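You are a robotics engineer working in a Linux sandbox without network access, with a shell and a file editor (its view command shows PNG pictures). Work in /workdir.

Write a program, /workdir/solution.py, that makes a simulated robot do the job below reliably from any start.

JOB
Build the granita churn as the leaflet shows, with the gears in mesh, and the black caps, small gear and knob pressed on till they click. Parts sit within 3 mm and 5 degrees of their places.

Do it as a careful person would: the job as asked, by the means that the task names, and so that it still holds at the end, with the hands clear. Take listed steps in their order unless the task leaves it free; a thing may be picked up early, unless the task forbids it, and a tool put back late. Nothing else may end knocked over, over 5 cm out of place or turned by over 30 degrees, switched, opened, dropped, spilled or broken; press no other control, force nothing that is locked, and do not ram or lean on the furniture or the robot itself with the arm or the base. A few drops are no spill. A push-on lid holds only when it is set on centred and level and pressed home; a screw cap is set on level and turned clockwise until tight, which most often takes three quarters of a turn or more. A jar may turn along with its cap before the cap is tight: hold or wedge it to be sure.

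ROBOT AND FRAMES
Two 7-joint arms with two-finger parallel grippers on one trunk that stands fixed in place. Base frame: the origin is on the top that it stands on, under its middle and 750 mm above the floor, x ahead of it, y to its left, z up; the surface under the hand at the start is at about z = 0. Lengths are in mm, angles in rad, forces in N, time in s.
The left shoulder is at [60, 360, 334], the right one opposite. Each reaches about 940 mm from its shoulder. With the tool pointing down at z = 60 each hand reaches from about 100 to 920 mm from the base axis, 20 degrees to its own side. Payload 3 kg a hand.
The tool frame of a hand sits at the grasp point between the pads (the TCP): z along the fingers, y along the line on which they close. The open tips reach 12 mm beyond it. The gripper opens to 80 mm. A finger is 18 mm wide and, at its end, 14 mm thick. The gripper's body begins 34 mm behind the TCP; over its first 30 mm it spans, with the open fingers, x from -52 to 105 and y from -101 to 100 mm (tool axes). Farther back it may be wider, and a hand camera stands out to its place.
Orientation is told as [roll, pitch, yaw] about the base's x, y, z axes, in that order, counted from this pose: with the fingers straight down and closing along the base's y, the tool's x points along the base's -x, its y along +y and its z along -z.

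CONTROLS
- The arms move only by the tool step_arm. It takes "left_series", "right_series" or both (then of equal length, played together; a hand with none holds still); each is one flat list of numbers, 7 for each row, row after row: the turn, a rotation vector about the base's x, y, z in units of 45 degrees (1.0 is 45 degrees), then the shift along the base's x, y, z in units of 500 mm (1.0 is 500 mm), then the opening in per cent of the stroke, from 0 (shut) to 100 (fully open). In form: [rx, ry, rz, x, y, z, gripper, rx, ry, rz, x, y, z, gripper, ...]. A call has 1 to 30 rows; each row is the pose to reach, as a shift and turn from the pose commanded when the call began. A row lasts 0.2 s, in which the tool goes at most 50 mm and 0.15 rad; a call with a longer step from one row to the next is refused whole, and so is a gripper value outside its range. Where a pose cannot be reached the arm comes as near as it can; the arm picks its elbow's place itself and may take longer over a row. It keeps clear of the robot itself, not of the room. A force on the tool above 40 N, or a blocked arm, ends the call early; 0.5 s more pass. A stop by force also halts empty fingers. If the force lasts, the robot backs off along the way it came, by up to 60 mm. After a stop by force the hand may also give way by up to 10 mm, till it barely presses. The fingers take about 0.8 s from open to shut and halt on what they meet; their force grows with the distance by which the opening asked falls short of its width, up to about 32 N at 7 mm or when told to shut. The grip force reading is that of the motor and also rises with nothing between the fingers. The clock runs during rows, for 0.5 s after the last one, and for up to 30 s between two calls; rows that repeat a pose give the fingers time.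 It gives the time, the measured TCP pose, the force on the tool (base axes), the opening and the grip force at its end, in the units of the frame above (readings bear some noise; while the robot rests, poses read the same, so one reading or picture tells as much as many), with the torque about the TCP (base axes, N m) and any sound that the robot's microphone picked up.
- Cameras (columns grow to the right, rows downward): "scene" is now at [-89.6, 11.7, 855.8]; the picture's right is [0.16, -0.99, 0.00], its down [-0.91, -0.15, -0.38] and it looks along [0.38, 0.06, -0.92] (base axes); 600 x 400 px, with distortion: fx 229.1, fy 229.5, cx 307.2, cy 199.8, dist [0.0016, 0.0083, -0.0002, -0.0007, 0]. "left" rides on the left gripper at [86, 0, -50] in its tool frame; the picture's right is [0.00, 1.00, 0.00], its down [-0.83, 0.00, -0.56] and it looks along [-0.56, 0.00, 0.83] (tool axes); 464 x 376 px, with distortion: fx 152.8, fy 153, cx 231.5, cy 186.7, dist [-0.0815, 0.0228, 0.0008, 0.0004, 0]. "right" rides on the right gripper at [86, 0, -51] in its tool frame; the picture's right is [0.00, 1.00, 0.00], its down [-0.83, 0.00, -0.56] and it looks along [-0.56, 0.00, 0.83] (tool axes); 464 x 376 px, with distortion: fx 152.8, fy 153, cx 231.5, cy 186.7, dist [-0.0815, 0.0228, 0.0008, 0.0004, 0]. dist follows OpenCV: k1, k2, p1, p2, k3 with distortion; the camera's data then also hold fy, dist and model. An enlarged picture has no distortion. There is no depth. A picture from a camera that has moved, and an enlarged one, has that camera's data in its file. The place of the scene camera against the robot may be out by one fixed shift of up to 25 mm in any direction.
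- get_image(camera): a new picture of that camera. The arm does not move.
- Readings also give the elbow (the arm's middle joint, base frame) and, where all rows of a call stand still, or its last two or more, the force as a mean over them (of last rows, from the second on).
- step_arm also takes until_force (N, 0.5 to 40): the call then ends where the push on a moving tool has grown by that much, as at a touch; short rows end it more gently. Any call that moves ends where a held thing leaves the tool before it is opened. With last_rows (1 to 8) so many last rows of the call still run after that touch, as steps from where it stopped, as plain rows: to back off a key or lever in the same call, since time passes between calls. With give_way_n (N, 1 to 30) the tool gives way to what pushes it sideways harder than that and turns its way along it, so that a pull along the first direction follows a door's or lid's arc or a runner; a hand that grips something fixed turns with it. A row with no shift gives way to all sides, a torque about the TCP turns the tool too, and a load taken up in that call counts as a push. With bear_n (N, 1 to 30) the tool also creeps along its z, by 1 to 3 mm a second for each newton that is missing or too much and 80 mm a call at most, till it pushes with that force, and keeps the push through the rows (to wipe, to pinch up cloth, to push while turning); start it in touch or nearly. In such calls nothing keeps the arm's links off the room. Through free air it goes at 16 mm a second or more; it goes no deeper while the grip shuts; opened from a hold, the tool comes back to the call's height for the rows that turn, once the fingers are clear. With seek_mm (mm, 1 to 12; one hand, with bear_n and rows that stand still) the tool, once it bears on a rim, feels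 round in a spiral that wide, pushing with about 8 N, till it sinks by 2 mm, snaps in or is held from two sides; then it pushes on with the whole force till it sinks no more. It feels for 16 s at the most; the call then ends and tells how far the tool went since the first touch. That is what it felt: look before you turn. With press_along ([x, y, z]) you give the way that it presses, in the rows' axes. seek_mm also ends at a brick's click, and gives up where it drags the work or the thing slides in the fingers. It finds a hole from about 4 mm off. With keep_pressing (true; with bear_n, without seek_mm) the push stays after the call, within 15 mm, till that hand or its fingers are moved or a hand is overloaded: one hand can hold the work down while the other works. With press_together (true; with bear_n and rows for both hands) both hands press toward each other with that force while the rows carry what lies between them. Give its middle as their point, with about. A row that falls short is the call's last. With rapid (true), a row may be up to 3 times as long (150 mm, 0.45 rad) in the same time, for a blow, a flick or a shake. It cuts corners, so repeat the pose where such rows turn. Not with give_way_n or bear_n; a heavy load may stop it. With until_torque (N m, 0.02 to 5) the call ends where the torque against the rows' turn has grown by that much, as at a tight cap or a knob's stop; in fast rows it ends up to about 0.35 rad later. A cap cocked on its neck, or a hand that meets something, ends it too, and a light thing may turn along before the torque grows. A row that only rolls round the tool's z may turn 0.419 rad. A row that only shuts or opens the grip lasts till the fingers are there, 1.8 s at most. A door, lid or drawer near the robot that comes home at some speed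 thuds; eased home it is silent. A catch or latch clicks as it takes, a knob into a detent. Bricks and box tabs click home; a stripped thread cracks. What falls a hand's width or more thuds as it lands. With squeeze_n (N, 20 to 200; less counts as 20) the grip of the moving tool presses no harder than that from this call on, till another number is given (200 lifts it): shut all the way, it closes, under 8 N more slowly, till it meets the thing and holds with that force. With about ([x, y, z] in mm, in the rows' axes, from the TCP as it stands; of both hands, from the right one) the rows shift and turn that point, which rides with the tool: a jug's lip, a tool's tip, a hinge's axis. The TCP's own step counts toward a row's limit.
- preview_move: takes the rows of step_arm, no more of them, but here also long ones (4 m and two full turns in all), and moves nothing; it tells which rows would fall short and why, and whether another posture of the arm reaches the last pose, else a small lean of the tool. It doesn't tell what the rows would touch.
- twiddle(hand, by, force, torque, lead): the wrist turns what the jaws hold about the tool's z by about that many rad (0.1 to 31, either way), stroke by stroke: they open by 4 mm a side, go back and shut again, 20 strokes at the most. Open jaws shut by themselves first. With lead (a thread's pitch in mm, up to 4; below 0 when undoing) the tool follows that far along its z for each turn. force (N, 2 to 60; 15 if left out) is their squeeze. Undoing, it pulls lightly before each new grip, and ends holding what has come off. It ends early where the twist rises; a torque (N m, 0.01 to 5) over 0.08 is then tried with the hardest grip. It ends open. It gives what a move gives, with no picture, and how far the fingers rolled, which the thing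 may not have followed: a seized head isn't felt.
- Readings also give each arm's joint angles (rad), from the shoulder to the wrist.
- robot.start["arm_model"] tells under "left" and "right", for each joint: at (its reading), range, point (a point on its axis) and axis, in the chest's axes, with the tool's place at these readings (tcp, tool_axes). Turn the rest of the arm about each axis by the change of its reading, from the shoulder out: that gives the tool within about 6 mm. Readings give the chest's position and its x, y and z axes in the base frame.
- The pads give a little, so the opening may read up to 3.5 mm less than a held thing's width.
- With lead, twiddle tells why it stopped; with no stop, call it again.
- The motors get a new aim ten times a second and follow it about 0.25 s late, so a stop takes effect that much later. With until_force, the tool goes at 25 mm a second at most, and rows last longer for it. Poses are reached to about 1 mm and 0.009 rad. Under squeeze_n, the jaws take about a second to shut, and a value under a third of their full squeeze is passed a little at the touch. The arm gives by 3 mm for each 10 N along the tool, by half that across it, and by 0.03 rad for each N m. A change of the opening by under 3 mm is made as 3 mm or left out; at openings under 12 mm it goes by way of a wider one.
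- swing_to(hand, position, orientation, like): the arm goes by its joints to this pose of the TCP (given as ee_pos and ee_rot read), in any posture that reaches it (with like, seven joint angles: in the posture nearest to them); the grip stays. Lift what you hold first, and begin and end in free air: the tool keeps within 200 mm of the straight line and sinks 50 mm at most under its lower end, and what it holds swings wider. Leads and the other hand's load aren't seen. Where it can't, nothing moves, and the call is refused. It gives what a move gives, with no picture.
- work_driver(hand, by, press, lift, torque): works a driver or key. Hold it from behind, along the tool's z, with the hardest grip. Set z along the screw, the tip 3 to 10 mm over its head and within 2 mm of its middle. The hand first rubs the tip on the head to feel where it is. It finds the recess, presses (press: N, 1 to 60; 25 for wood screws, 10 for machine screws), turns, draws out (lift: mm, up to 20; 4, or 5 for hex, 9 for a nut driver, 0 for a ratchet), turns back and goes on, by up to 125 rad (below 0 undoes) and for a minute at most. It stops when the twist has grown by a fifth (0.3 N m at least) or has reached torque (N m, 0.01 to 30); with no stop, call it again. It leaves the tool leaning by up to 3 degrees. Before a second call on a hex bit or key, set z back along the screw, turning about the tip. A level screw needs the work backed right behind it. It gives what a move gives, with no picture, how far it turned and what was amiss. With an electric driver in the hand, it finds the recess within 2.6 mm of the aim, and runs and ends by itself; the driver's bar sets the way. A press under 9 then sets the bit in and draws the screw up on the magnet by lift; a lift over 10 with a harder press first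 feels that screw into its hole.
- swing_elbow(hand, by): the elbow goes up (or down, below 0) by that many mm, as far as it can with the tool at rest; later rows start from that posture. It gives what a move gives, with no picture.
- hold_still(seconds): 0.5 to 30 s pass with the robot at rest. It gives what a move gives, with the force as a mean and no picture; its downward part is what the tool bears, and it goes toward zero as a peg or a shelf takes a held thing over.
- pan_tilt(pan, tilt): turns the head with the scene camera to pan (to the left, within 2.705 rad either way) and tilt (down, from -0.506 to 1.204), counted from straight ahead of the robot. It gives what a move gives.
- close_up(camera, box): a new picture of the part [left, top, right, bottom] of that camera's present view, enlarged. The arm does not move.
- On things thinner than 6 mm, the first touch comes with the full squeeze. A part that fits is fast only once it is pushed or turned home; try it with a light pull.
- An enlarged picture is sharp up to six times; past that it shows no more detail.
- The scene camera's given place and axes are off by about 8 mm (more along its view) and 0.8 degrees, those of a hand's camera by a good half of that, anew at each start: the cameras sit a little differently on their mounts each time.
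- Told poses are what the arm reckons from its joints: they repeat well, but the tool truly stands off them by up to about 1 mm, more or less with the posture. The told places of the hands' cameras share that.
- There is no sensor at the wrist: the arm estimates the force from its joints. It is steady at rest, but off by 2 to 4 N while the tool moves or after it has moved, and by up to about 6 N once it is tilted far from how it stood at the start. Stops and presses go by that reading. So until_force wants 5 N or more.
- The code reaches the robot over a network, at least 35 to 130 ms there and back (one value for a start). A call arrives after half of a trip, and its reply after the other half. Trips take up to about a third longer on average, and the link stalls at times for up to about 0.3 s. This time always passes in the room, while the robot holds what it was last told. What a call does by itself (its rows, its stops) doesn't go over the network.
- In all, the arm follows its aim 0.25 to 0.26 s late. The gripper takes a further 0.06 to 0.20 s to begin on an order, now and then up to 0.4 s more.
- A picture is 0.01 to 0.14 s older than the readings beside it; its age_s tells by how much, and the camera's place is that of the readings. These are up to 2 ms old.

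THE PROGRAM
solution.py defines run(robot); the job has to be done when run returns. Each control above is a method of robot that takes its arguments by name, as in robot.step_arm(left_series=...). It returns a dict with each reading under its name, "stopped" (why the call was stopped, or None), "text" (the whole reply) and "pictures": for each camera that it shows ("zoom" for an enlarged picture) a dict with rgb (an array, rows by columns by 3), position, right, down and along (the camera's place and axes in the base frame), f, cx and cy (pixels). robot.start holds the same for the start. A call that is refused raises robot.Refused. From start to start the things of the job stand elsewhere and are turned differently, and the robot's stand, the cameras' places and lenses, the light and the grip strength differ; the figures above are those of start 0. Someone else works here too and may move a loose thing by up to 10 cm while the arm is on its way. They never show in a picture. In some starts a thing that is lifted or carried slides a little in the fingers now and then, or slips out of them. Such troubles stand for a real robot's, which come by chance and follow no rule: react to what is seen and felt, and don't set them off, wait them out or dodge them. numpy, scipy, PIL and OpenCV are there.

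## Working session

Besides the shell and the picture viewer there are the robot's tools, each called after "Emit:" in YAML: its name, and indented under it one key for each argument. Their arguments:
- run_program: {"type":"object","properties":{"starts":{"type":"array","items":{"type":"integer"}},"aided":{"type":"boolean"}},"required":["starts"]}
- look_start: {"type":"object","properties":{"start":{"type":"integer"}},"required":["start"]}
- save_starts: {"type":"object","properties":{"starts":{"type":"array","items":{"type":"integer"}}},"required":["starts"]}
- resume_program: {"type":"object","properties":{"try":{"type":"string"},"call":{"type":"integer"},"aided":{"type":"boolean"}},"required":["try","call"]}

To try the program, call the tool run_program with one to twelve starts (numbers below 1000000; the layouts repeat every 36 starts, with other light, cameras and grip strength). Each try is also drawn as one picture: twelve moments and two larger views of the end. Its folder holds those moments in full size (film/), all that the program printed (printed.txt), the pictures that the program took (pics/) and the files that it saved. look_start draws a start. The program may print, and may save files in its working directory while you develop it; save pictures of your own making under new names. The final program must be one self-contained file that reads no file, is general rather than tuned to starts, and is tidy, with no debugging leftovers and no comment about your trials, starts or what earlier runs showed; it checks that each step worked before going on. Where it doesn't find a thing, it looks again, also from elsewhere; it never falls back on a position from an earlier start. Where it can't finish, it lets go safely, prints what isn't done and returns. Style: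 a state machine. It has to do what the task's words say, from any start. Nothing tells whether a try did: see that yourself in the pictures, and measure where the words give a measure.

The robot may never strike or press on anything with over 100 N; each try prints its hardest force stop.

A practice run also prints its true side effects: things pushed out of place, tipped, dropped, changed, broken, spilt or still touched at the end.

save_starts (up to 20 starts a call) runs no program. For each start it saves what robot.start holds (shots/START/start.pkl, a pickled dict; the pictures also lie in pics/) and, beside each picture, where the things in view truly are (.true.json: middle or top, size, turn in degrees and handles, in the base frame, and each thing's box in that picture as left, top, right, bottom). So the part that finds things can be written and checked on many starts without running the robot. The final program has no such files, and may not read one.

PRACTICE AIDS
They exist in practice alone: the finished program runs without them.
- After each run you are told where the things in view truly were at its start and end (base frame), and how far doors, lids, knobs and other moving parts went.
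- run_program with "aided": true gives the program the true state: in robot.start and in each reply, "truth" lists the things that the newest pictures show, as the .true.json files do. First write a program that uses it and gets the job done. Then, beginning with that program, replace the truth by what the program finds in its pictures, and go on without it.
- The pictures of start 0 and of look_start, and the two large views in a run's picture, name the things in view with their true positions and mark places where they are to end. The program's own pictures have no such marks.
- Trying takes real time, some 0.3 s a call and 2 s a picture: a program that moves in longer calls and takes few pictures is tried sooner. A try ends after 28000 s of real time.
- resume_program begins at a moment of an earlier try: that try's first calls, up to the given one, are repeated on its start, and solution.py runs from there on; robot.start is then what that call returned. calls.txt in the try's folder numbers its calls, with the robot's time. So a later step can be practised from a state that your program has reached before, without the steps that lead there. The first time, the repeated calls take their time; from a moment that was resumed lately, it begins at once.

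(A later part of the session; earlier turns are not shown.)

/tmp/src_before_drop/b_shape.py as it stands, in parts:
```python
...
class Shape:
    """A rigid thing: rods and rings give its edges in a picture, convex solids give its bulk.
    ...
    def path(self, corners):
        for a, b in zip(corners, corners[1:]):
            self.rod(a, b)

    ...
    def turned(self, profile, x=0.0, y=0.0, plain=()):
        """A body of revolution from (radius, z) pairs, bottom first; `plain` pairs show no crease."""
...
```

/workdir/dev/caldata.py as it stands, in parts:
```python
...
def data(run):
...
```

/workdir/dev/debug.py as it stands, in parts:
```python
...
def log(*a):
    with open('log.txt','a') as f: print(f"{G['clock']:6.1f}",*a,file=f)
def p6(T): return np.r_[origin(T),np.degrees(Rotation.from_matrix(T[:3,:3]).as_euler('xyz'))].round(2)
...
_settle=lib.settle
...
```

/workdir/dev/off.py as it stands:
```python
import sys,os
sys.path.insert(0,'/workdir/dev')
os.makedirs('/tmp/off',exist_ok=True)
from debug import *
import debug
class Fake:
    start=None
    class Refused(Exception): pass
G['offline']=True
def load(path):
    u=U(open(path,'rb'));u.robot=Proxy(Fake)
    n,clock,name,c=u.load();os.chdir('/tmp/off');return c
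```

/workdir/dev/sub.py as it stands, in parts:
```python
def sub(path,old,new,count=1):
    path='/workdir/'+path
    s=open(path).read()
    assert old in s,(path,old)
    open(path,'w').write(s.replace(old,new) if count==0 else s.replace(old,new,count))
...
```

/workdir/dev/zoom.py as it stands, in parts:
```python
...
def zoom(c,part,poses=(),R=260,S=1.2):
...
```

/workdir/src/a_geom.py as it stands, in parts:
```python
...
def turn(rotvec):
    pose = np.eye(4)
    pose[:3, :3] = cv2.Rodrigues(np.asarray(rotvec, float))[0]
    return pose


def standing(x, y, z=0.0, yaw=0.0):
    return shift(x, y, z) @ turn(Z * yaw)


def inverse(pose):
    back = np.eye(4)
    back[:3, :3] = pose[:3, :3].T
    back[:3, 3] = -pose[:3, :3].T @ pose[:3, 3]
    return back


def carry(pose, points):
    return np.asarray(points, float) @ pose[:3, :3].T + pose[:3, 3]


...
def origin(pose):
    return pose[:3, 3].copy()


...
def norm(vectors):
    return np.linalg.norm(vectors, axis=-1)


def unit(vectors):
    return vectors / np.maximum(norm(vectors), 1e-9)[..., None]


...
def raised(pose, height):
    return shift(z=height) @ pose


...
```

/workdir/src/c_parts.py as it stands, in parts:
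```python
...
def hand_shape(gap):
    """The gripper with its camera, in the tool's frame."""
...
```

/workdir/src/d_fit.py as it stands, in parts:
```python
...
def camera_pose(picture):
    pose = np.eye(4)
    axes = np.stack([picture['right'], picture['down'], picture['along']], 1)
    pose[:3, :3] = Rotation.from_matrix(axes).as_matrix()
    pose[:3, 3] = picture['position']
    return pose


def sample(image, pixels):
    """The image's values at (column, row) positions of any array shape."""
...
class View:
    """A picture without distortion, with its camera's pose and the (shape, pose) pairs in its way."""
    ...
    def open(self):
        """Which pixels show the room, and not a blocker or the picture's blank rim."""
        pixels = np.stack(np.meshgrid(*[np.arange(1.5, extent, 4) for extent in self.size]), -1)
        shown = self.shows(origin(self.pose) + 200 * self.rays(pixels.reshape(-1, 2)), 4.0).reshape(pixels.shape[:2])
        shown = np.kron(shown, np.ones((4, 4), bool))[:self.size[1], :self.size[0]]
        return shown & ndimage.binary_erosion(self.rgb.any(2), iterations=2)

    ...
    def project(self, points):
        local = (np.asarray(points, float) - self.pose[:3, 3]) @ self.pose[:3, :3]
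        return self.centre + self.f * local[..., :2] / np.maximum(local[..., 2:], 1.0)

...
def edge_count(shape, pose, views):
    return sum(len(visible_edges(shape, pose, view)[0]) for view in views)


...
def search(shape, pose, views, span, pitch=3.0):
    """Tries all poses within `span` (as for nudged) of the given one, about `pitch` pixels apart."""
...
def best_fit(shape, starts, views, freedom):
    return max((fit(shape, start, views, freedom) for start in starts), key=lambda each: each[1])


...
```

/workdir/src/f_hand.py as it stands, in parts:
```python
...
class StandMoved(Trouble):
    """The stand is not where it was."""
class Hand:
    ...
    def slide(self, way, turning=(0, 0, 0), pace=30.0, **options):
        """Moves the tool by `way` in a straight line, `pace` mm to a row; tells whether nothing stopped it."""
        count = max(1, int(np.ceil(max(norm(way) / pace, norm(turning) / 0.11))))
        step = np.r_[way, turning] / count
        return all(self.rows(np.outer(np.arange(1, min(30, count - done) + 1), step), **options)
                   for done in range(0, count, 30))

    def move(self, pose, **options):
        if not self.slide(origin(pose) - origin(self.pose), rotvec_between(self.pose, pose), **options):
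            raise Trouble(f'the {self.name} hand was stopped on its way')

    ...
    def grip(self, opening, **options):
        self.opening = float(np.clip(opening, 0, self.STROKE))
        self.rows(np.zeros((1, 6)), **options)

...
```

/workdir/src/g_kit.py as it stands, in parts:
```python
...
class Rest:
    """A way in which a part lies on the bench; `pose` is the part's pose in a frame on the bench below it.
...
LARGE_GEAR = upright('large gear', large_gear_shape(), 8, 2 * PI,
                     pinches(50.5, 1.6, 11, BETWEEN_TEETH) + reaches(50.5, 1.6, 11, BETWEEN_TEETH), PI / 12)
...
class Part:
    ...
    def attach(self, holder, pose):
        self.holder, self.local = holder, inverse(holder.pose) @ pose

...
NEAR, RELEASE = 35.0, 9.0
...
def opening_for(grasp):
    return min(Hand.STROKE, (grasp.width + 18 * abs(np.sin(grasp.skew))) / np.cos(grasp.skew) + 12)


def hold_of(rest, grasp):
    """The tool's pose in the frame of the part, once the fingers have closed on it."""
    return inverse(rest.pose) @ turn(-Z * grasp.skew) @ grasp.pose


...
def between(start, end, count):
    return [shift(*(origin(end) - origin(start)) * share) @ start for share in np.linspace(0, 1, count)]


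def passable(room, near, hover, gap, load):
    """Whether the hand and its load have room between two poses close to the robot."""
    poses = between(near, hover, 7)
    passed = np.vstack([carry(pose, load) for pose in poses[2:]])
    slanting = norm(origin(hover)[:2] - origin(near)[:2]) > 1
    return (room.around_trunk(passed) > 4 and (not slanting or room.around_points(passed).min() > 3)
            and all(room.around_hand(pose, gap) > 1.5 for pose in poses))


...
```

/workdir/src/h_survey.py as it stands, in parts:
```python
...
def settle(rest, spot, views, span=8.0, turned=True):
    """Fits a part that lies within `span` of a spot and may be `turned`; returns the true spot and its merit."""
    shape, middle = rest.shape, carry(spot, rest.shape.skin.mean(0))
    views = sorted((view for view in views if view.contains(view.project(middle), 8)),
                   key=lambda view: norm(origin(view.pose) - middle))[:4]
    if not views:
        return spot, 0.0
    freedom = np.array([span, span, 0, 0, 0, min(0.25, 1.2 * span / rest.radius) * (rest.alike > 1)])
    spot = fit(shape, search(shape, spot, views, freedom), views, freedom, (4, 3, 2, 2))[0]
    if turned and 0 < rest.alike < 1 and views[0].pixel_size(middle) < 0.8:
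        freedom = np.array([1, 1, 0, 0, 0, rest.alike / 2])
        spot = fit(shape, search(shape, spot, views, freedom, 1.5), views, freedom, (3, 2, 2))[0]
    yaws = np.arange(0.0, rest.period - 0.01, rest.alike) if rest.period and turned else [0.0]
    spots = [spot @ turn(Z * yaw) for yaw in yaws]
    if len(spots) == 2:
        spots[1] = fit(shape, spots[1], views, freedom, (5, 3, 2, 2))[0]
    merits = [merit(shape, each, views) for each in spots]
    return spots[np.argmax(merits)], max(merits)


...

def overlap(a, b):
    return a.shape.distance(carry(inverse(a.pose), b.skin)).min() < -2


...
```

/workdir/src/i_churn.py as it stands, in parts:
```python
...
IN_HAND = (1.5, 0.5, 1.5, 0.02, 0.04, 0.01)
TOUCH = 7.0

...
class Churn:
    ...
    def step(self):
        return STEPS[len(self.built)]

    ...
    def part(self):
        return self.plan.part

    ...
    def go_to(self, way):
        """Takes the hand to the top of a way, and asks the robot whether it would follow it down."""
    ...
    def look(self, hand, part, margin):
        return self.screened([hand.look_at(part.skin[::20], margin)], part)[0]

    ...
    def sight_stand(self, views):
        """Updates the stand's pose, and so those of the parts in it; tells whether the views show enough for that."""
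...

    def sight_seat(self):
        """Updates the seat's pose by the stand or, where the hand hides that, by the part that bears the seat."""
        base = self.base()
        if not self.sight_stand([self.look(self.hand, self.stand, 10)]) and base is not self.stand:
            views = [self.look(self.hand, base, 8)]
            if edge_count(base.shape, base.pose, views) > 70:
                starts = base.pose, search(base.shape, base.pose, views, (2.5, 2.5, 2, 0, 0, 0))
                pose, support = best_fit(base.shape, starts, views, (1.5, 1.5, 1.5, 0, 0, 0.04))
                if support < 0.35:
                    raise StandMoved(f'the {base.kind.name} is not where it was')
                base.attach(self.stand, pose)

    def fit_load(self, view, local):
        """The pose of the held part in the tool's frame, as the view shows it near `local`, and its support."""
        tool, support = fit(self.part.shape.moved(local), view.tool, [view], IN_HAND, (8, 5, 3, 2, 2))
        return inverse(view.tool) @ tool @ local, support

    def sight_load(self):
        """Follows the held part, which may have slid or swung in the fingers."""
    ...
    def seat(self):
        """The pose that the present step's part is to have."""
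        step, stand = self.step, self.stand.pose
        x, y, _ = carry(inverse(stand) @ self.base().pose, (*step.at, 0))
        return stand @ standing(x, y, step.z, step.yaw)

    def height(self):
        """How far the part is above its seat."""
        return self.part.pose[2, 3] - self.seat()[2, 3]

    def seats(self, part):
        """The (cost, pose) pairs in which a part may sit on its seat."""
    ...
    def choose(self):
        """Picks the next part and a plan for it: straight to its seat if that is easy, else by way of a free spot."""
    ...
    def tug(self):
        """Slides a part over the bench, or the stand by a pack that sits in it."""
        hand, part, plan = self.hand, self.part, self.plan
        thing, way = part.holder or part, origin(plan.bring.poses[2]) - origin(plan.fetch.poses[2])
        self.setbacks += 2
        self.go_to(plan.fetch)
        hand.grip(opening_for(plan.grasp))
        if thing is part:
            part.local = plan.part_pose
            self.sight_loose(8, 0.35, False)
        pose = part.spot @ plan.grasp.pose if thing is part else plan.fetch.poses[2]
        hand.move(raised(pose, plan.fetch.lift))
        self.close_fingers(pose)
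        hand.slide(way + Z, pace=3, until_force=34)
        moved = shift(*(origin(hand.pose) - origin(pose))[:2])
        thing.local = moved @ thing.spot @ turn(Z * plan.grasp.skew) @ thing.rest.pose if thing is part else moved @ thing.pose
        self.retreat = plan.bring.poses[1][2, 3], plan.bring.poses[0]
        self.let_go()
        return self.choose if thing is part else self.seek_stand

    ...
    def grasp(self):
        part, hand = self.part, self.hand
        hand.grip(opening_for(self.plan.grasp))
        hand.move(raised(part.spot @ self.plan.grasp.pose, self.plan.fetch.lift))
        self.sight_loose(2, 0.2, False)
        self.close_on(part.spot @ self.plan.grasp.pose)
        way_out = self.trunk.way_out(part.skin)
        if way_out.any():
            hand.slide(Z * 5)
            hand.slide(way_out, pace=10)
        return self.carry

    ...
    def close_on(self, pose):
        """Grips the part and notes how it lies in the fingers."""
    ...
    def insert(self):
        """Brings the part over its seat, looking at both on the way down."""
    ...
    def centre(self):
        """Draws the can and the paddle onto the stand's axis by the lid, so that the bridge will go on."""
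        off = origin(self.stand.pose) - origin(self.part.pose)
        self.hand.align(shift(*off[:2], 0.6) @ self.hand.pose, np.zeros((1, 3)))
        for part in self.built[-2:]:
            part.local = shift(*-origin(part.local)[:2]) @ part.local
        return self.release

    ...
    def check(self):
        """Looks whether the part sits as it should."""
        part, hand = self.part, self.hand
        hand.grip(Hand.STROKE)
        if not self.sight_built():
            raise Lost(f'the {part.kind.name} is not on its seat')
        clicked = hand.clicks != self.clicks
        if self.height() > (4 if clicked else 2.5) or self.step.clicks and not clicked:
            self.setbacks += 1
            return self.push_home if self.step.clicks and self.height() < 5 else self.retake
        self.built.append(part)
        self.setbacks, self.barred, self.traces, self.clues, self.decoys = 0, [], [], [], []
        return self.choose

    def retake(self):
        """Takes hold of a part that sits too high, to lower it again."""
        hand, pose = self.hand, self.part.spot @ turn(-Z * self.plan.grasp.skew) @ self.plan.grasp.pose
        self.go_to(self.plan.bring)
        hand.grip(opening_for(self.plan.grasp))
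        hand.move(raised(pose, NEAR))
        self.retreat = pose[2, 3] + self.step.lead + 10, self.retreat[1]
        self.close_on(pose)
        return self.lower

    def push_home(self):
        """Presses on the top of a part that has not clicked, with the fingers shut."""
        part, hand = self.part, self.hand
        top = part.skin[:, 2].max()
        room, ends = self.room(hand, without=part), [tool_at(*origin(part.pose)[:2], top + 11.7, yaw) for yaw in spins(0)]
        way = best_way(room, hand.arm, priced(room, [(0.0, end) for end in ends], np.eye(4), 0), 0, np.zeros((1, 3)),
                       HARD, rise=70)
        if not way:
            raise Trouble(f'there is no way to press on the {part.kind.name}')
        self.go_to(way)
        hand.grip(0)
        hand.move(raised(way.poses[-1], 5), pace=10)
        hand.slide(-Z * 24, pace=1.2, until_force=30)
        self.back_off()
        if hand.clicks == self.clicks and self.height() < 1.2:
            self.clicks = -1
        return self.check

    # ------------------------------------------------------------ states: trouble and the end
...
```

View /tmp/a.png

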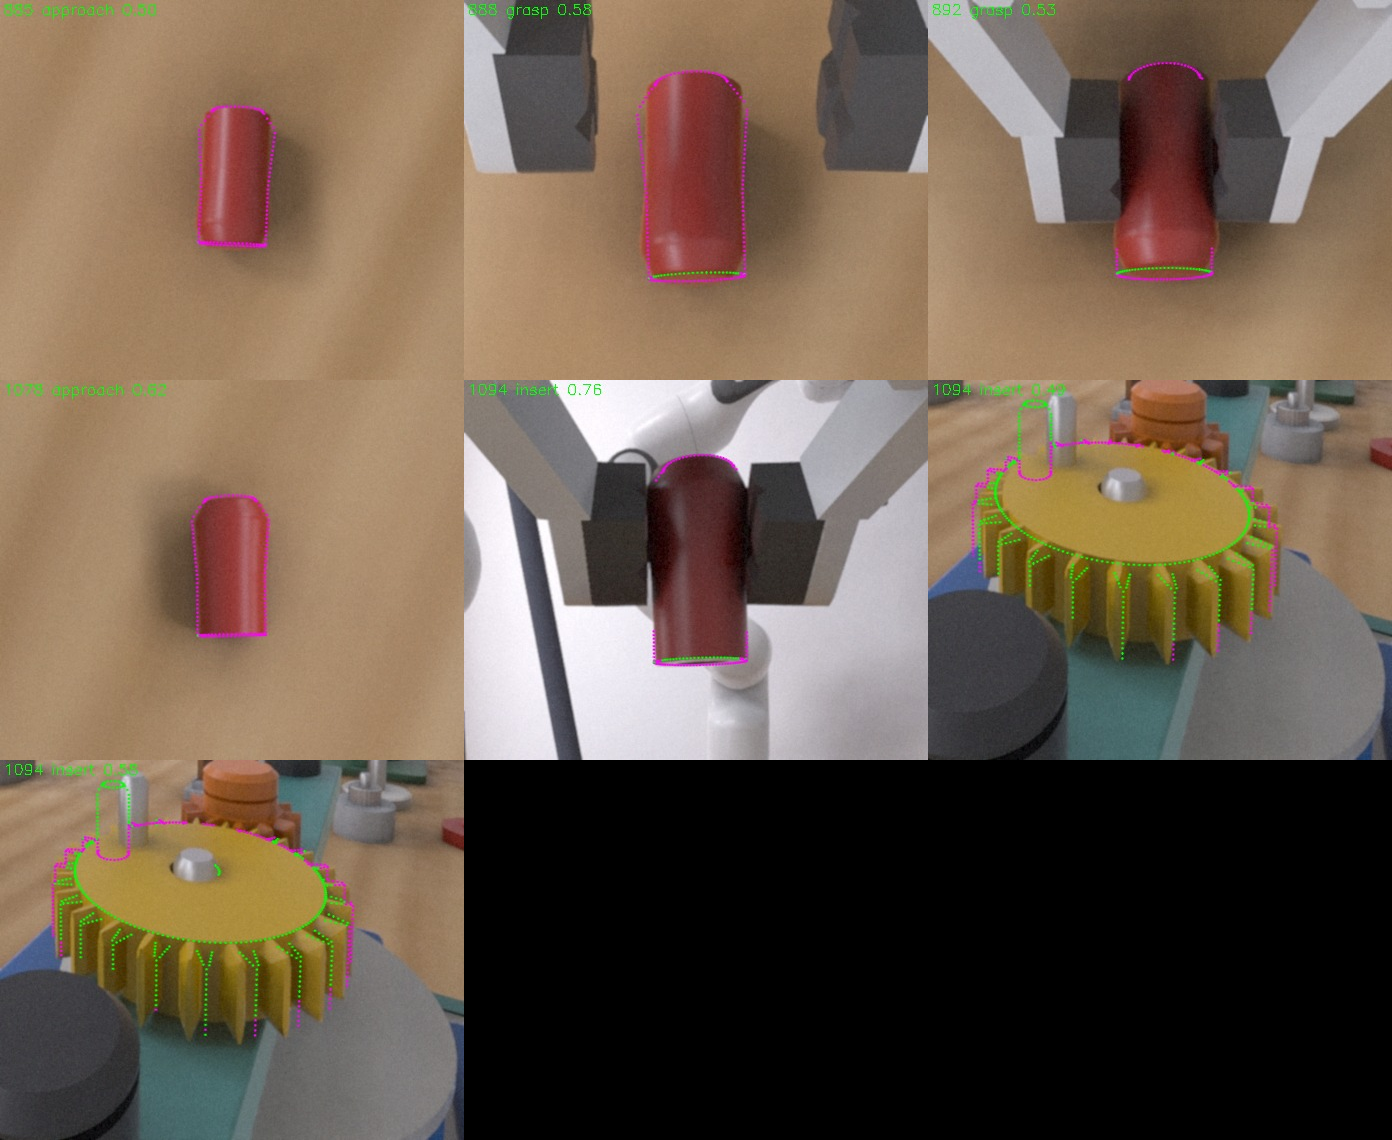

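```bash
cd /workdir; grep -n "heard" runs/045_start175/log.txt | cut -c1-260 | tail -5; for r in 147 153; do awk '/STATE lower 12/{f=1} f' runs/045_start$r/log.txt | grep -v -E "edges|fit " | head -9 | cut -c1-250; awk '/STATE lower 12/{f=1} f' runs/045_start$r/log.txt | grep local; done; sed -n '945,978p' runs/045_start175/log.txt | grep -E "step_" | cut -c1-260
```

```text
646: 643.8    step_ r (11, [-0.0, -0.0, -12.4], 0) {'until_force': 16} -> [429.2, -487.1, 164.5] F [-2.1, -0.3, 0.6] gap 18.8 stopped in row 9 (right hand): TOUCH {'heard': 'snap'}
746: 764.0    step_ l (10, [-0.0, -0.0, -11.8], 0) {'until_force': 16} -> [420.5, -318.0, 164.2] F [0.3, 0.5, 2.0] gap 18.6 stopped in row 10 (left hand): TOUCH {'heard': 'snap'}
827: 824.5    step_ r (8, [-0.0, -0.0, -9.4], 0) {'until_force': 16} -> [427.6, -400.6, 179.8] F [-3.2, -1.9, 3.1] gap 15.4 stopped in row 6 (right hand): TOUCH {'heard': 'snap'}
 668.1 STATE lower 12 knob calls 600
 670.3    step_ l (8, [-0.0, -0.0, -12.0], 0) {'until_force': 7.0} -> [453.0, -32.2, 187.5] F [2.3, -0.8, 0.3] gap 17.6  
 671.0    step_ l (1, [-0.0, -0.0, -1.3], 0) {'until_force': 7.0} -> [452.9, -32.5, 186.4] F [1.9, -1.9, 0.6] gap 17.6  
 671.0 STATE press 12 knob calls 602
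 673.5    step_ l (11, [-0.0, -0.0, -12.6], 0) {'until_force': 16} -> [454.4, -33.1, 184.6] F [4.4, -2.7, 5.6] gap 17.6 stopped in row 10 (left hand): TOUCH 
 676.5    step_ l (12, [-0.0, -0.0, -13.6], 0) {'until_force': 23} -> [455.7, -33.4, 178.8] F [5.8, -0.5, 20.5] gap 17.2  {'heard': 'snap'}
 676.5 STATE release 12 knob calls 604
 678.3    step_ l (1, [0.0, 0.0, 0.0], 27)  -> [455.9, -33.7, 179.4] F [2.9, -0.8, 0.5] gap 27.2  
 679.4    step_ l (3, [0.0, 0.0, 28.3], 27)  -> [453.1, -32.1, 198.6] F [2.4, -0.6, -1.1] gap 27.2  
 687.1      local knob [ 36.75 -15.76 164.71   0.     0.    30.  ] merit 1 mine [450.  -27.4 180.4] true [450.0, -27.0, 180.0] yaw -49.0 tilt 0 z [163.0, 196.0]
 746.6 STATE lower 12 knob calls 646
 748.8    step_ r (8, [-0.0, -0.0, -12.0], 0) {'until_force': 7.0} -> [408.2, -15.9, 187.4] F [-0.3, -0.5, 1.3] gap 17.0  
 749.6    step_ r (1, [-0.0, -0.0, -1.5], 0) {'until_force': 7.0} -> [408.0, -15.5, 185.7] F [-1.7, -0.8, 1.4] gap 17.0  
 749.6 STATE press 12 knob calls 648
 752.1    step_ r (11, [-0.0, -0.0, -12.2], 0) {'until_force': 16} -> [408.5, -14.8, 182.8] F [-0.6, -0.5, 3.1] gap 17.0 stopped in row 9 (right hand): TOUCH {'heard': 'snap'}
 752.1 STATE release 12 knob calls 649
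 753.1    step_ r (1, [0.0, 0.0, 0.0], 27)  -> [407.8, -15.9, 182.5] F [-0.5, -1.3, -0.6] gap 27.1  
 754.3    step_ r (3, [0.0, 0.0, 24.9], 27)  -> [408.2, -15.8, 207.4] F [-0.8, -1.7, -2.2] gap 27.1  
 755.3    step_ r (2, [1.4, -1.2, 35.6], 27)  -> [409.7, -16.9, 242.2] F [-1.1, -2.4, -0.8] gap 27.1  
 767.5      local knob [ 36.34 -16.27 164.39   0.     0.   -60.  ] merit 1 mine [403.7 -20.3 180.4] true [404.0, -21.0, 180.0] yaw 44.0 tilt 0 z [163.0, 196.0]
 910.5    step_ r (8, [-0.0, -0.0, -12.0], 0) {'until_force': 7.0} -> [417.7, -443.6, 198.2] F [-1.7, 0.9, -1.1] gap 16.4 stopped in row 5 (right hand): TOUCH 
 911.6    step_ r (8, [-0.0, -0.0, -12.0], 0) {'until_force': 7.0} -> [418.0, -444.0, 198.1] F [-1.2, 0.2, -1.4] gap 16.4 stopped in row 2 (right hand): TOUCH 
 929.0    step_ r (3, [0.0, 0.0, 0.0], 0) {'bear_n': 12, 'seek_mm': 3, 'press_along': [0, 0, -1]} -> [416.2, -444.2, 197.0] F [-1.5, -1.4, 4.2] gap 16.4  {'the right tool went since the first touch': [-1.4, -0.3, -0.8]}
 930.1    step_ r (8, [-0.0, -0.0, -11.1], 0) {'until_force': 7.0} -> [415.9, -444.7, 197.5] F [-1.7, 1.9, -0.1] gap 16.4 stopped in row 2 (right hand): TOUCH 
 947.6    step_ r (3, [0.0, 0.0, 0.0], 0) {'bear_n': 12, 'seek_mm': 3, 'press_along': [0, 0, -1]} -> [416.0, -445.6, 197.1] F [-2.0, 1.5, 5.2] gap 16.4  {'the right tool went since the first touch': [-0.2, -1.0, -0.2]}
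 948.9    step_ r (8, [-0.0, -0.0, -12.0], 0) {'until_force': 7.0} -> [416.3, -445.8, 197.4] F [-1.6, -0.3, 0.0] gap 16.4 stopped in row 3 (right hand): TOUCH 
 966.7    step_ r (3, [0.0, 0.0, 0.0], 0) {'bear_n': 12, 'seek_mm': 3, 'press_along': [0, 0, -1]} -> [414.5, -446.8, 195.9] F [-1.3, 0.5, 9.2] gap 16.4  {'the right tool went since the first touch': [-2.2, -0.8, -1.6]}
 968.0    step_ r (8, [-0.0, -0.0, -12.0], 0) {'until_force': 7.0} -> [414.1, -446.9, 195.3] F [-0.5, 1.6, -2.5] gap 16.4 stopped in row 3 (right hand): TOUCH 
 987.0    step_ r (3, [0.0, 0.0, 0.0], 0) {'bear_n': 12, 'seek_mm': 3, 'press_along': [0, 0, -1]} -> [413.8, -452.7, 183.1] F [-2.2, 1.1, 5.9] gap 16.4  {'the right tool went since the first touch': [-0.4, -5.6, -2.4]}
 988.9    step_ r (11, [-0.0, -0.0, -12.1], 0) {'until_force': 16} -> [413.5, -452.9, 183.1] F [-1.9, 0.1, 1.9] gap 16.4 stopped in row 6 (right hand): TOUCH 
 991.0    step_ r (13, [-0.0, -0.0, -14.9], 0) {'until_force': 23} -> [412.8, -453.1, 182.8] F [-1.8, 1.3, 2.2] gap 16.4 stopped in row 7 (right hand): TOUCH 
 992.9    step_ r (1, [0.0, 0.0, 0.0], 27)  -> [412.8, -453.0, 182.9] F [-0.5, 1.4, -2.2] gap 27.4  
 994.1    step_ r (3, [0.0, 0.0, 25.5], 27)  -> [413.2, -452.4, 207.9] F [-0.3, -0.2, -1.0] gap 27.4  
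 995.2    step_ r (2, [4.4, 7.2, 35.0], 27)  -> [418.0, -445.0, 243.5] F [-1.6, 0.5, -1.5] gap 27.4  
```

```bash
cd /workdir; grep -h -A7 "STATE approach 12" runs/04[0345]*/log.txt runs/03[679]*/log.txt | grep settle | awk '{print $NF}' | sort -n | tr '\n' ' '; echo; grep -h "local knob" runs/04[0345]*/log.txt runs/03[679]*/log.txt | awk '{print $7}' | sort -n | tr '\n' ' '; cat dev/seattest.py | head -30; ls runs/045_start175/ck | tail -22 | tr '\n' ' '
```

```text
0.5 0.54 0.54 0.56 0.57 0.57 0.57 0.57 0.58 0.59 0.59 0.59 0.6 0.6 0.6 0.6 0.6 0.61 0.61 0.61 0.62 0.62 0.63 0.63 0.63 0.63 0.63 0.63 0.64 0.64 0.64 0.65 0.65 0.66 0.66 0.66 0.66 0.67 0.67 0.67 0.67 0.67 0.68 0.68 0.68 0.7 0.7 0.72 0.72 0.72 0.73 0.73 0.73 0.73 0.73 0.74 0.74 0.74 0.75 0.75 0.77 0.77 0.77 0.77 0.77 0.77 0.77 0.78 0.78 0.78 0.79 0.79 0.79 0.8 0.8 0.81 0.82 0.82 0.84 0.84 0.84 0.86 0.88 0.88 0.9 0.93 
163.32 163.35 163.72 163.74 163.74 163.79 163.9 163.95 164.02 164.13 164.14 164.17 164.2 164.3 164.3 164.33 164.38 164.38 164.39 164.53 164.53 164.58 164.59 164.66 164.67 164.71 164.78 164.87 164.92 164.95 164.99 165.03 165.05 165.1 165.2 165.21 165.21 165.21 165.22 165.24 165.26 165.27 165.31 165.32 165.32 165.34 165.39 165.47 165.52 165.57 165.6 165.64 165.73 165.95 166.02 166.02 166.13 166.31 166.55 from off import *
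import json,re
from PIL import Image
def pic(f):
    d=json.load(open(f));d['rgb']=np.array(Image.open(f[:-4]+'png').convert('RGB'));return d
def cases():
  for d in sorted(glob.glob('/workdir/runs/0[34]*')):
    for ck in sorted(glob.glob(d+'/ck/*insert*'))[::-1]:
        try: c=load(ck)
        except Exception as e: break
        if len(c.built)!=12: continue
        first=ck
        if c.hand.gap>25: continue
        h=c.hand;cam=origin(h.pose@h.mount);fs=sorted(glob.glob(d+'/pics/*zoom.json'),key=lambda f:int(os.path.basename(f).split('_')[0]))
        idx=[i for i,f in enumerate(fs) if norm(np.array(json.load(open(f))['position'])-cam)<1.2]
        if len(idx)<3: continue
        vs=[]
        for k in (idx[0]+2,idx[0]+5):
            p=pic(fs[k]);told=camera_pose(p);tool=told@inverse(h.mount)
            if norm(origin(told)-cam)>60: continue
            v=View(p,told@h.correction,[(hand_shape(round(h.gap)),tool)],h.wood);c.screened([v],c.base());vs.append(v)
        truth=None;lo=[f for f in sorted(glob.glob(d+'/ck/*lower*')) if f>ck]
        if lo:
            c2=load(lo[0]);L=open(d+'/log.txt').read();L=L[L.rfind('STATE press 12'):];m=re.search(r"-> \[([^\]]*)\].*snap",L[:L.find('STATE release')])
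            if m: T=c2.hand.pose.copy();T[:3,3]=eval(m[1]);truth=origin(T@c2.part.local)
        yield os.path.basename(d),c,vs,truth
if __name__=='__main__':
  ims=[]
  for name,c,vs,truth in cases():
    base=c.base();pin=lambda P:carry(P,(CRANK_RADIUS,0,12));ref=pin(base.pose) if truth is None else truth
0751_carry.pkl 0757_insert.pkl 0766_lower.pkl 0781_recover.pkl 0783_carry.pkl 0786_insert.pkl 0796_lower.pkl 0803_check.pkl 0817_check.pkl 0831_check.pkl 0845_check.pkl 0859_check.pkl 0873_check.pkl 0887_check.pkl 0901_check.pkl 0915_check.pkl 0929_check.pkl 0943_check.pkl 0957_check.pkl 0971_check.pkl 0985_check.pkl 0999_check.pkl 
```

```bash
cd /workdir/dev; cat > knobdata.py <<'E'
from off import *
import json,re
def pic(f):
    d=json.load(open(f[:-4]+'.json'));d['rgb']=cv2.imread(f)[...,::-1].copy();return d
def cases():
  for run in sorted(glob.glob('/workdir/runs/03[679]*')+glob.glob('/workdir/runs/04[03-9]*')):
    if 'start78' in run and '037' in run or not os.path.exists(run+'/log.txt'): continue
    L=open(run+'/log.txt').read().split('\n')
    cks=sorted(glob.glob(run+'/ck/*choose.pkl'))
    try: c=load(cks[0])
    except Exception: continue
    calls=[int(l.split()[0]) for l in open(run+'/calls.txt') if l.split() and l.split()[-1]=='close_up']
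    zooms=sorted(glob.glob(run+'/pics/*zoom.png'),key=lambda f:int(os.path.basename(f).split('_')[0]))
    if len(zooms)!=len(calls): continue
    for i,l in enumerate(L):
        if 'STATE approach 12' in l:
            n=int(l.split()[-1]);h=c.hands[' left ' in L[i-1]];out=[]
            for m in L[i+1:i+22]:
                if 'STATE' in m and 'grasp' not in m or 'TROUBLE' in m: break
                if 'settle' in m: out.append([float(x) for x in re.search(r'at \[([^\]]*)\]',m)[1].split()])
            k=next(j for j,x in enumerate(calls) if x>n);vs=[]
            for j,(x,y,a) in enumerate(out):
                d=pic(zooms[k+j]);told=camera_pose(d)
                vs.append((View(d,told@h.correction,[(hand_shape(30 if j else 80),told@inverse(h.mount))],h.wood),standing(x,y,0,np.radians(a))))
            if len(vs)==2: yield run[-12:],l.split()[0],vs
if __name__=='__main__':
    R=KNOB.rests[0];lib.fit=debug._fit;data=[]
    for run,t,vs in cases():
        s=''
        for v,spot in vs:
            ms=[debug._settle(R,spot@turn(Z*a),[v],3,False)[1] for a in (0,PI)];s+=f' {ms[0]:.2f}/{ms[1]:.2f}'
        data.append((run,t,[(dict(rgb=v.rgb,f=v.f,cx=v.centre[0],cy=v.centre[1]),v.pose,v.blockers[0][1],v.wood,spot) for v,spot in vs]))
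        print(run,t,s,end=' |')
    pickle.dump(data,open('/workdir/dev/knobs.pkl','wb'))
E
timeout 560 python3 knobdata.py
```

```text
/036_start40 893.9  0.85/0.72 0.56/0.49 |/036_start40 947.2  0.71/0.58 0.77/0.56 |/036_start40 994.6  0.64/0.40 0.61/0.35 |/036_start43 631.6  0.68/0.46 0.62/0.44 |/036_start43 665.9  0.67/0.43 0.57/0.36 |/036_start48 640.9  0.72/0.58 0.77/0.48 |/036_start49 640.8  0.84/0.52 0.69/0.38 |/036_start50 683.5  0.74/0.51 0.71/0.46 |/036_start52 734.3  0.57/0.43 0.62/0.42 |/037_start75 739.9  0.79/0.55 0.62/0.46 |/037_start77 759.2  0.60/0.48 0.68/0.48 |/037_start80 707.3  0.75/0.35 0.75/0.36 |/037_start81 661.0  0.83/0.55 0.82/0.62 |/037_start81 701.4  0.81/0.51 0.89/0.51 |/037_start81 728.4  0.56/0.60 0.59/0.55 |/037_start83 669.1  0.74/0.52 0.79/0.56 |/037_start83 703.8  0.78/0.54 0.67/0.44 |/039_start72 695.5  0.76/0.49 0.73/0.48 |/039_start72 727.6  0.73/0.54 0.69/0.45 |/039_start73 723.0  0.65/0.49 0.61/0.54 |/039_start73 753.4  0.80/0.61 0.76/0.48 |/039_start74 679.4  0.58/0.50 0.66/0.48 |/039_start74 717.8  0.59/0.50 0.53/0.43 |/039_start89 701.0  0.63/0.46 0.56/0.46 |/039_start90 644.4  0.65/0.56 0.62/0.38 |/039_start90 677.5  0.62/0.37 0.53/0.45 |040_start105 735.1  0.79/0.62 0.78/0.62 |040_start105 763.7  0.82/0.45 0.68/0.43 |040_start106 715.6  0.92/0.57 0.90/0.71 |040_start106 746.4  0.69/0.44 0.73/0.40 |/040_start78 1067.4  0.67/0.59 0.71/0.57 |/040_start78 1103.0  0.60/0.52 0.62/0.46 |/040_start82 840.2  0.59/0.44 0.47/0.39 |/040_start82 878.0  0.56/0.41 0.56/0.35 |/040_start91 860.1  0.79/0.58 0.72/0.53 |/040_start91 894.8  0.77/0.51 0.75/0.61 |/040_start93 717.7  0.72/0.49 0.61/0.54 |/040_start93 760.7  0.59/0.46 0.59/0.42 |/043_start63 777.1  0.83/0.50 0.74/0.47 |/043_start64 676.6  0.60/0.49 0.56/0.41 |/043_start66 697.2  0.87/0.63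 0.69/0.52 |/043_start66 737.7  0.80/0.39 0.71/0.40 |/043_start66 833.4  0.73/0.41 0.69/0.41 |/043_start68 720.0  0.74/0.51 0.74/0.43 |/043_start71 803.1  0.71/0.41 0.80/0.41 |044_start101 844.8  0.71/0.41 0.65/0.51 |044_start123 814.9  0.62/0.54 0.71/0.59 |/044_start66 838.1  0.50/0.53 0.43/0.42 |/044_start66 878.6  0.64/0.49 0.64/0.43 |/044_start66 934.4  0.86/0.41 0.85/0.45 |/044_start94 663.5  0.75/0.40 0.64/0.42 |045_start147 642.1  0.66/0.54 0.63/0.39 |045_start149 790.0  0.58/0.59 0.62/0.54 |045_start151 731.1  0.66/0.40 0.65/0.42 |045_start151 773.0  0.58/0.33 0.61/0.46 |045_start153 689.8  0.76/0.62 0.89/0.55 |045_start153 718.6  0.75/0.40 0.67/0.43 |045_start155 647.5  0.79/0.57 0.75/0.50 |045_start155 692.1  0.80/0.49 0.80/0.38 |045_start157 727.2  0.71/0.40 0.47/0.42 |045_start175 878.5  0.54/0.65 0.57/0.53 |045_start175 1070.9  0.65/0.56 0.64/0.55 |
```

```bash
cd /workdir/dev; sed -n 1,149p ../src/b_shape.py | grep -n -A22 "def turned"; cat > knobprof.py <<'E'
from off import *
lib.fit=debug._fit
D=pickle.load(open('knobs.pkl','rb'));R=KNOB.rests[0]
def views(vs): return [(View(d,p,[(hand_shape(30 if j else 80),tool)],w),spot) for j,(d,p,tool,w,spot) in enumerate(vs)]
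if __name__=='__main__':
  A=[];B=[]
  for run,t,vs in D:
    v,spot=views(vs)[1]
    if run.endswith('175') and t<'9' and t>'8': continue
    pose,s=fit(KNOB.shape,spot@R.pose,[v],(1,1,1,0.03,0.03,0),(5,3,2,2))
    e=carry(inverse(pose),origin(v.pose));side=unit(np.cross(Z,e))
    zs,rs=np.arange(-4,37,.05),np.arange(-12,12.01,.05)
    P=zs[:,None,None]*Z+rs[None,:,None]*side
    px=v.project(carry(pose,P));A.append(sample(v.rgb.astype(np.float32),px));B.append(np.r_[p6(inverse(spot@R.pose)@pose),s,np.degrees(np.arctan2(e[2]-16,norm(e[:2])))])
  B=np.array(B);print(np.median(B,0),B.std(0))
  sel=np.abs(B[:,-1]-np.median(B[:,-1]))<6
  I=np.mean(np.array(A)[sel],0)[...,::-1].astype(np.uint8).copy()
  for z in range(0,36,5): cv2.line(I,(0,int((z+4)*20)),(20,int((z+4)*20)),(255,255,255))
  pts=[(8.5, 0), (8.4, 14.5), (9.5, 28.5), (6.2, 33)]
  for sg in (1,-1): cv2.polylines(I,[np.array([(240+sg*r*20,(z+4)*20) for r,z in pts],np.int32)],False,(0,255,0))
  cv2.imwrite('/tmp/a.png',np.hstack([I]+[a[...,::-1].astype(np.uint8) for a in A[5:7]]));print(sel.sum())
E
timeout 560 python3 knobprof.py
```

```text
63:    def turned(self, profile, x=0.0, y=0.0, plain=()):
64-        """A body of revolution from (radius, z) pairs, bottom first; `plain` pairs show no crease."""
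65-        for index, (radius, z) in enumerate(profile):
66-            if index not in plain:
67-                self.ring((x, y, z), radius)
68-        for (radius_a, z_a), (radius_b, z_b) in zip(profile, profile[1:]):
69-            if z_b > z_a:
70-                self.rod((x, y, z_a), (x, y, z_b), radius_a, radius_b)
71-                self.cone(x, y, radius_a, z_a, radius_b, z_b)
72-
73-    def edges(self, eye, spacing):
74-        """Points on the edges as seen from `eye`, hidden or not, and the edges' directions."""
75-        points, directions = [np.zeros((0, 3))], [np.zeros((0, 3))]
76-        for a, b, radius_a, radius_b in self.rods:
77-            length = np.linalg.norm(b - a)
78-            lines = [(a, b)] if radius_a == radius_b == 0 else outlines(a, b, radius_a, radius_b, eye)
79-            count = max(1, round(length / spacing))
80-            for start, end in lines:
81-                points.append(start + np.outer((np.arange(count) + 0.5) / count, end - start))
82-                directions.append(np.tile(unit(end - start), (count, 1)))
83-        for centre, radius, axes in self.rings:
84-            around = circle(max(8, round(2 * PI * radius / spacing)), 0.1) @ axes.T
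85-            points.append(centre + radius * around)
[  0.28   0.01   0.     0.02  -0.28   0.     0.75 -10.96] [ 0.26  0.11  0.1   0.2   0.55  0.    0.11 12.67]
37
```

View /tmp/a.png

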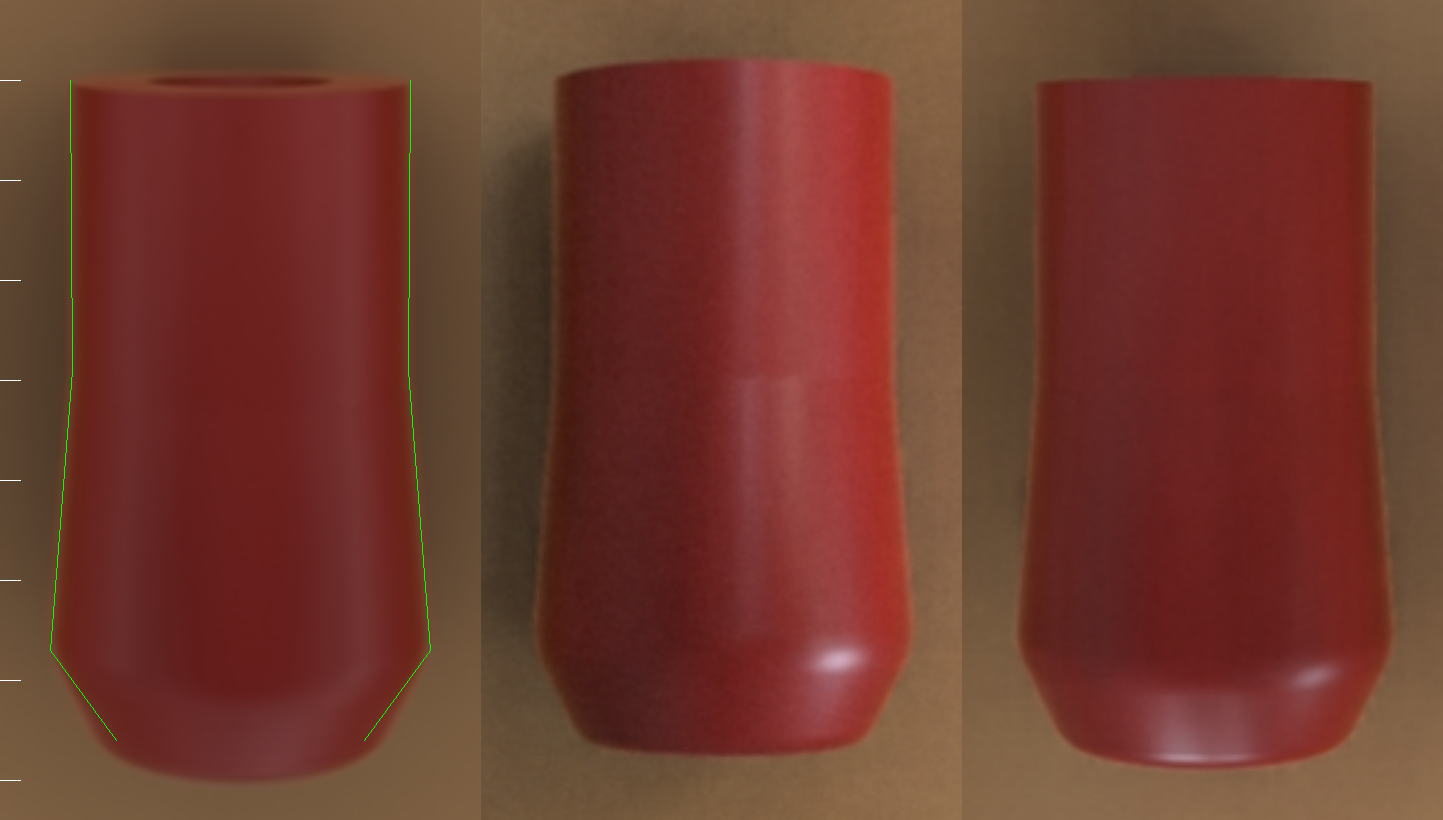

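```bash
cd /workdir/dev; cat > knobtest.py <<'E'
from knobprof import *
def rest(prof,plain=(1,2)):
    s=Shape(RED);s.turned(prof,plain=plain);return Rest(s,9,2*PI,[],PI,R.pose)
V=[(run,t,views(vs)) for run,t,vs in D]
def ev(name,Rr,coarse=1):
    out=[]
    for run,t,vs in V:
        flip=PI*(run.endswith('175') and t=='878.5')
        out.append([[debug._settle(Rr,spot@turn(Z*(a+flip)),[v],3,False)[1] for a in (0,PI)] for v,spot in vs])
    o=np.array(out);m=o[...,0]-o[...,1]
    print(name,'merit',o[...,0].mean(0).round(2),'min',o[...,0].min(0).round(2),'margin mean',m.mean(0).round(2),'lowest',np.sort(m,0)[:4].T.round(2).tolist(),flush=True)
if __name__=='__main__':
  for p in ([(8.5,0),(8.4,14.5),(9.5,28.5),(6.2,33)],[(8.4,0),(8.35,14.8),(9.4,28),(7.0,33)],[(8.25,0),(8.25,14.8),(9.25,28),(6.9,33)],[(8.15,0),(8.15,14.8),(9.15,28),(6.9,33)],[(8.25,0),(8.25,14.8),(9.25,28),(7.2,32.8)]):
    ev(str(p),rest(p))
E
timeout 570 python3 knobtest.py
```

```text
[(8.5, 0), (8.4, 14.5), (9.5, 28.5), (6.2, 33)] merit [0.71 0.67] min [0.5  0.43] margin mean [0.21 0.2 ] lowest [[-0.05, -0.03, -0.0, 0.08], [-0.05, 0.01, 0.04, 0.05]]
[(8.4, 0), (8.35, 14.8), (9.4, 28), (7.0, 33)] merit [0.77 0.74] min [0.49 0.45] margin mean [0.28 0.3 ] lowest [[0.01, 0.02, 0.11, 0.12], [0.03, 0.07, 0.09, 0.11]]
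[(8.25, 0), (8.25, 14.8), (9.25, 28), (6.9, 33)] merit [0.84 0.79] min [0.69 0.53] margin mean [0.34 0.34] lowest [[0.16, 0.23, 0.24, 0.24], [0.11, 0.15, 0.21, 0.21]]
[(8.15, 0), (8.15, 14.8), (9.15, 28), (6.9, 33)] merit [0.84 0.71] min [0.7  0.56] margin mean [0.34 0.24] lowest [[0.06, 0.11, 0.17, 0.22], [0.06, 0.07, 0.09, 0.11]]
[(8.25, 0), (8.25, 14.8), (9.25, 28), (7.2, 32.8)] merit [0.86 0.8 ] min [0.72 0.47] margin mean [0.34 0.34] lowest [[0.19, 0.21, 0.22, 0.23], [0.08, 0.13, 0.14, 0.17]]
```

```bash
cd /workdir; cat > /tmp/e1.py <<'E'
import sys;sys.path.insert(0,'/workdir/dev')
from sub import *
sub('src/c_parts.py','[(8.5, 0), (8.4, 14.5), (9.5, 28.5), (6.2, 33)]','[(8.25, 0), (8.25, 14.8), (9.25, 28), (7, 32.9)]')
sub('src/h_survey.py','spots[1] = fit(shape, spots[1], views, freedom, (5, 3, 2, 2))[0]','spots[1] = fit(shape, search(shape, spots[1], views, freedom / 2), views, freedom, (4, 3, 2, 2))[0]')
sub('src/g_kit.py','''between(near, hover, 7)
    passed = np.vstack([carry(pose, load) for pose in poses[2:]])''','''between(near, hover, 13)
    passed = np.vstack([carry(pose, load) for pose in poses[4::2]])''')
sub('src/i_churn.py','''        hand.move(raised(part.spot @ self.plan.grasp.pose, self.plan.fetch.lift))''','''        hand.move(raised(part.spot @ self.plan.grasp.pose, self.plan.fetch.lift), until_force=BUMP)''')
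sub('src/i_churn.py','''        hand.move(raised(pose, plan.fetch.lift))''','''        hand.move(raised(pose, plan.fetch.lift), until_force=BUMP)''')
sub('src/i_churn.py','TOUCH = 7.0','TOUCH, BUMP = 7.0, 16.0  # forces')
between('src/i_churn.py','    def sight_seat(self):','    def fit_load(self','''    def sight_seat(self):
        """Updates the seat's pose by the stand and, where the hand hides that, by the part that bears the seat.

        The large gear is always looked at, as it may have been turned.
        """
        base, stand_seen = self.base(), self.sight_stand([self.look(self.hand, self.stand, 10)])
        free = base.kind is LARGE_GEAR
        if base is self.stand or stand_seen and not free:
            return
        views = [self.look(self.hand, base, 8)]
        if edge_count(base.shape, base.pose, views) > 70:
            starts = base.pose, search(base.shape, base.pose, views, (2.5, 2.5, 2, 0, 0, free * PI / 24))
            pose, support = best_fit(base.shape, starts, views, (1.5, 1.5, 1.5, 0, 0, 0.04))
            if support < 0.35:
                raise StandMoved(f'the {base.kind.name} is not where it was')
            base.attach(self.stand, crank_turned(pose, views) if free else pose)

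''')
sub('src/h_survey.py','''def overlap(a, b):''','''def crank_turned(pose, views):
    """The large gear's pose after the turn, by whole teeth, that brings its crank pin to where the views show one."""
    def mark(yaw):
        turned = pose @ turn(Z * yaw)
        return pin_support(turned, views)

    return pose


def overlap(a, b):''')
between('src/i_churn.py','    def retake(self):','    def push_home(self):','''    def retake(self):
        """Takes off a part that is not home, to set it on anew; a light pull tells whether it is fast after all."""
        hand, pose = self.hand, self.part.pose @ hold_of(self.part.rest, self.plan.grasp)
        self.go_to(self.plan.bring)
        hand.grip(opening_for(self.plan.grasp))
        hand.move(raised(pose, NEAR), until_force=BUMP)
        self.retreat = pose[2, 3] + self.step.lead + 14, self.retreat[1]
        self.close_on(pose)
        if hand.slide(Z * 8, pace=1.5, until_force=12) or not self.step.clicks:
            return self.carry
        self.clicks -= 1
        return self.release

''')
sub('src/i_churn.py','''        if hand.clicks == self.clicks and self.height() < 1.2:
            self.clicks = -1
        return self.check
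''','''        return self.retake if hand.clicks == self.clicks else self.check
''')
sub('src/i_churn.py','''        if self.height() > (4 if clicked else 2.5) or self.step.clicks and not clicked:
            self.setbacks += 1
            return self.push_home if self.step.clicks and self.height() < 5 else self.retake
''','''        if self.height() > (5 if clicked else 2.5) or self.step.clicks and not clicked:
            self.setbacks += 2
            return self.push_home if self.step.clicks and self.height() < 5 else self.retake
''')
E
python3 /tmp/e1.py; cd dev; sed -n 30,50p seattest.py; cat > seat2.py <<'E'
from seattest import *
lib.fit=debug._fit
out=[]
for name,c,vs,truth in cases():
    out.append((name,c.base().pose,[(dict(rgb=v.rgb,f=v.f,cx=v.centre[0],cy=v.centre[1]),v.pose,v.blockers[0][1],round(c.hand.gap),[(p.kind.name,p.pose) for p in c.parts if p is not c.base()],v.wood) for v in vs],truth))
pickle.dump(out,open('/workdir/dev/seats.pkl','wb'));print(len(out))
E
timeout 570 python3 seat2.py
```

```text
    base=c.base();pin=lambda P:carry(P,(CRANK_RADIUS,0,12));ref=pin(base.pose) if truth is None else truth
    out=f'{name} {"T" if truth is not None else "-"} prior {(pin(base.pose)-ref)[:2].round(1)}'
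    for label in ('old','z','search'):
        P=base.pose
        for v in vs:
            if label=='old': P,s=fit(base.shape,P,[v],(1.5,1.5,0,0,0,.02))
            else:
                fr=(1.5,1.5,1.5,0,0,.04)
                P,s=max((fit(base.shape,st,[v],fr) for st in ([P] if label=='z' else [P,search(base.shape,P,[v],(2,2,2,0,0,0))])),key=lambda e:e[1])
            out+=f' {s:.2f}'
        out+=f' {label} {(pin(P)-ref)[:2].round(1)} dz {P[2,3]-base.pose[2,3]:.1f} |'
    ims.append(overlay(vs[-1],[(base.shape,P)],text=name));print(out,flush=True)
  from mont import mont
  mont('/tmp/a.png',ims[-12:],4,.8)
25
```

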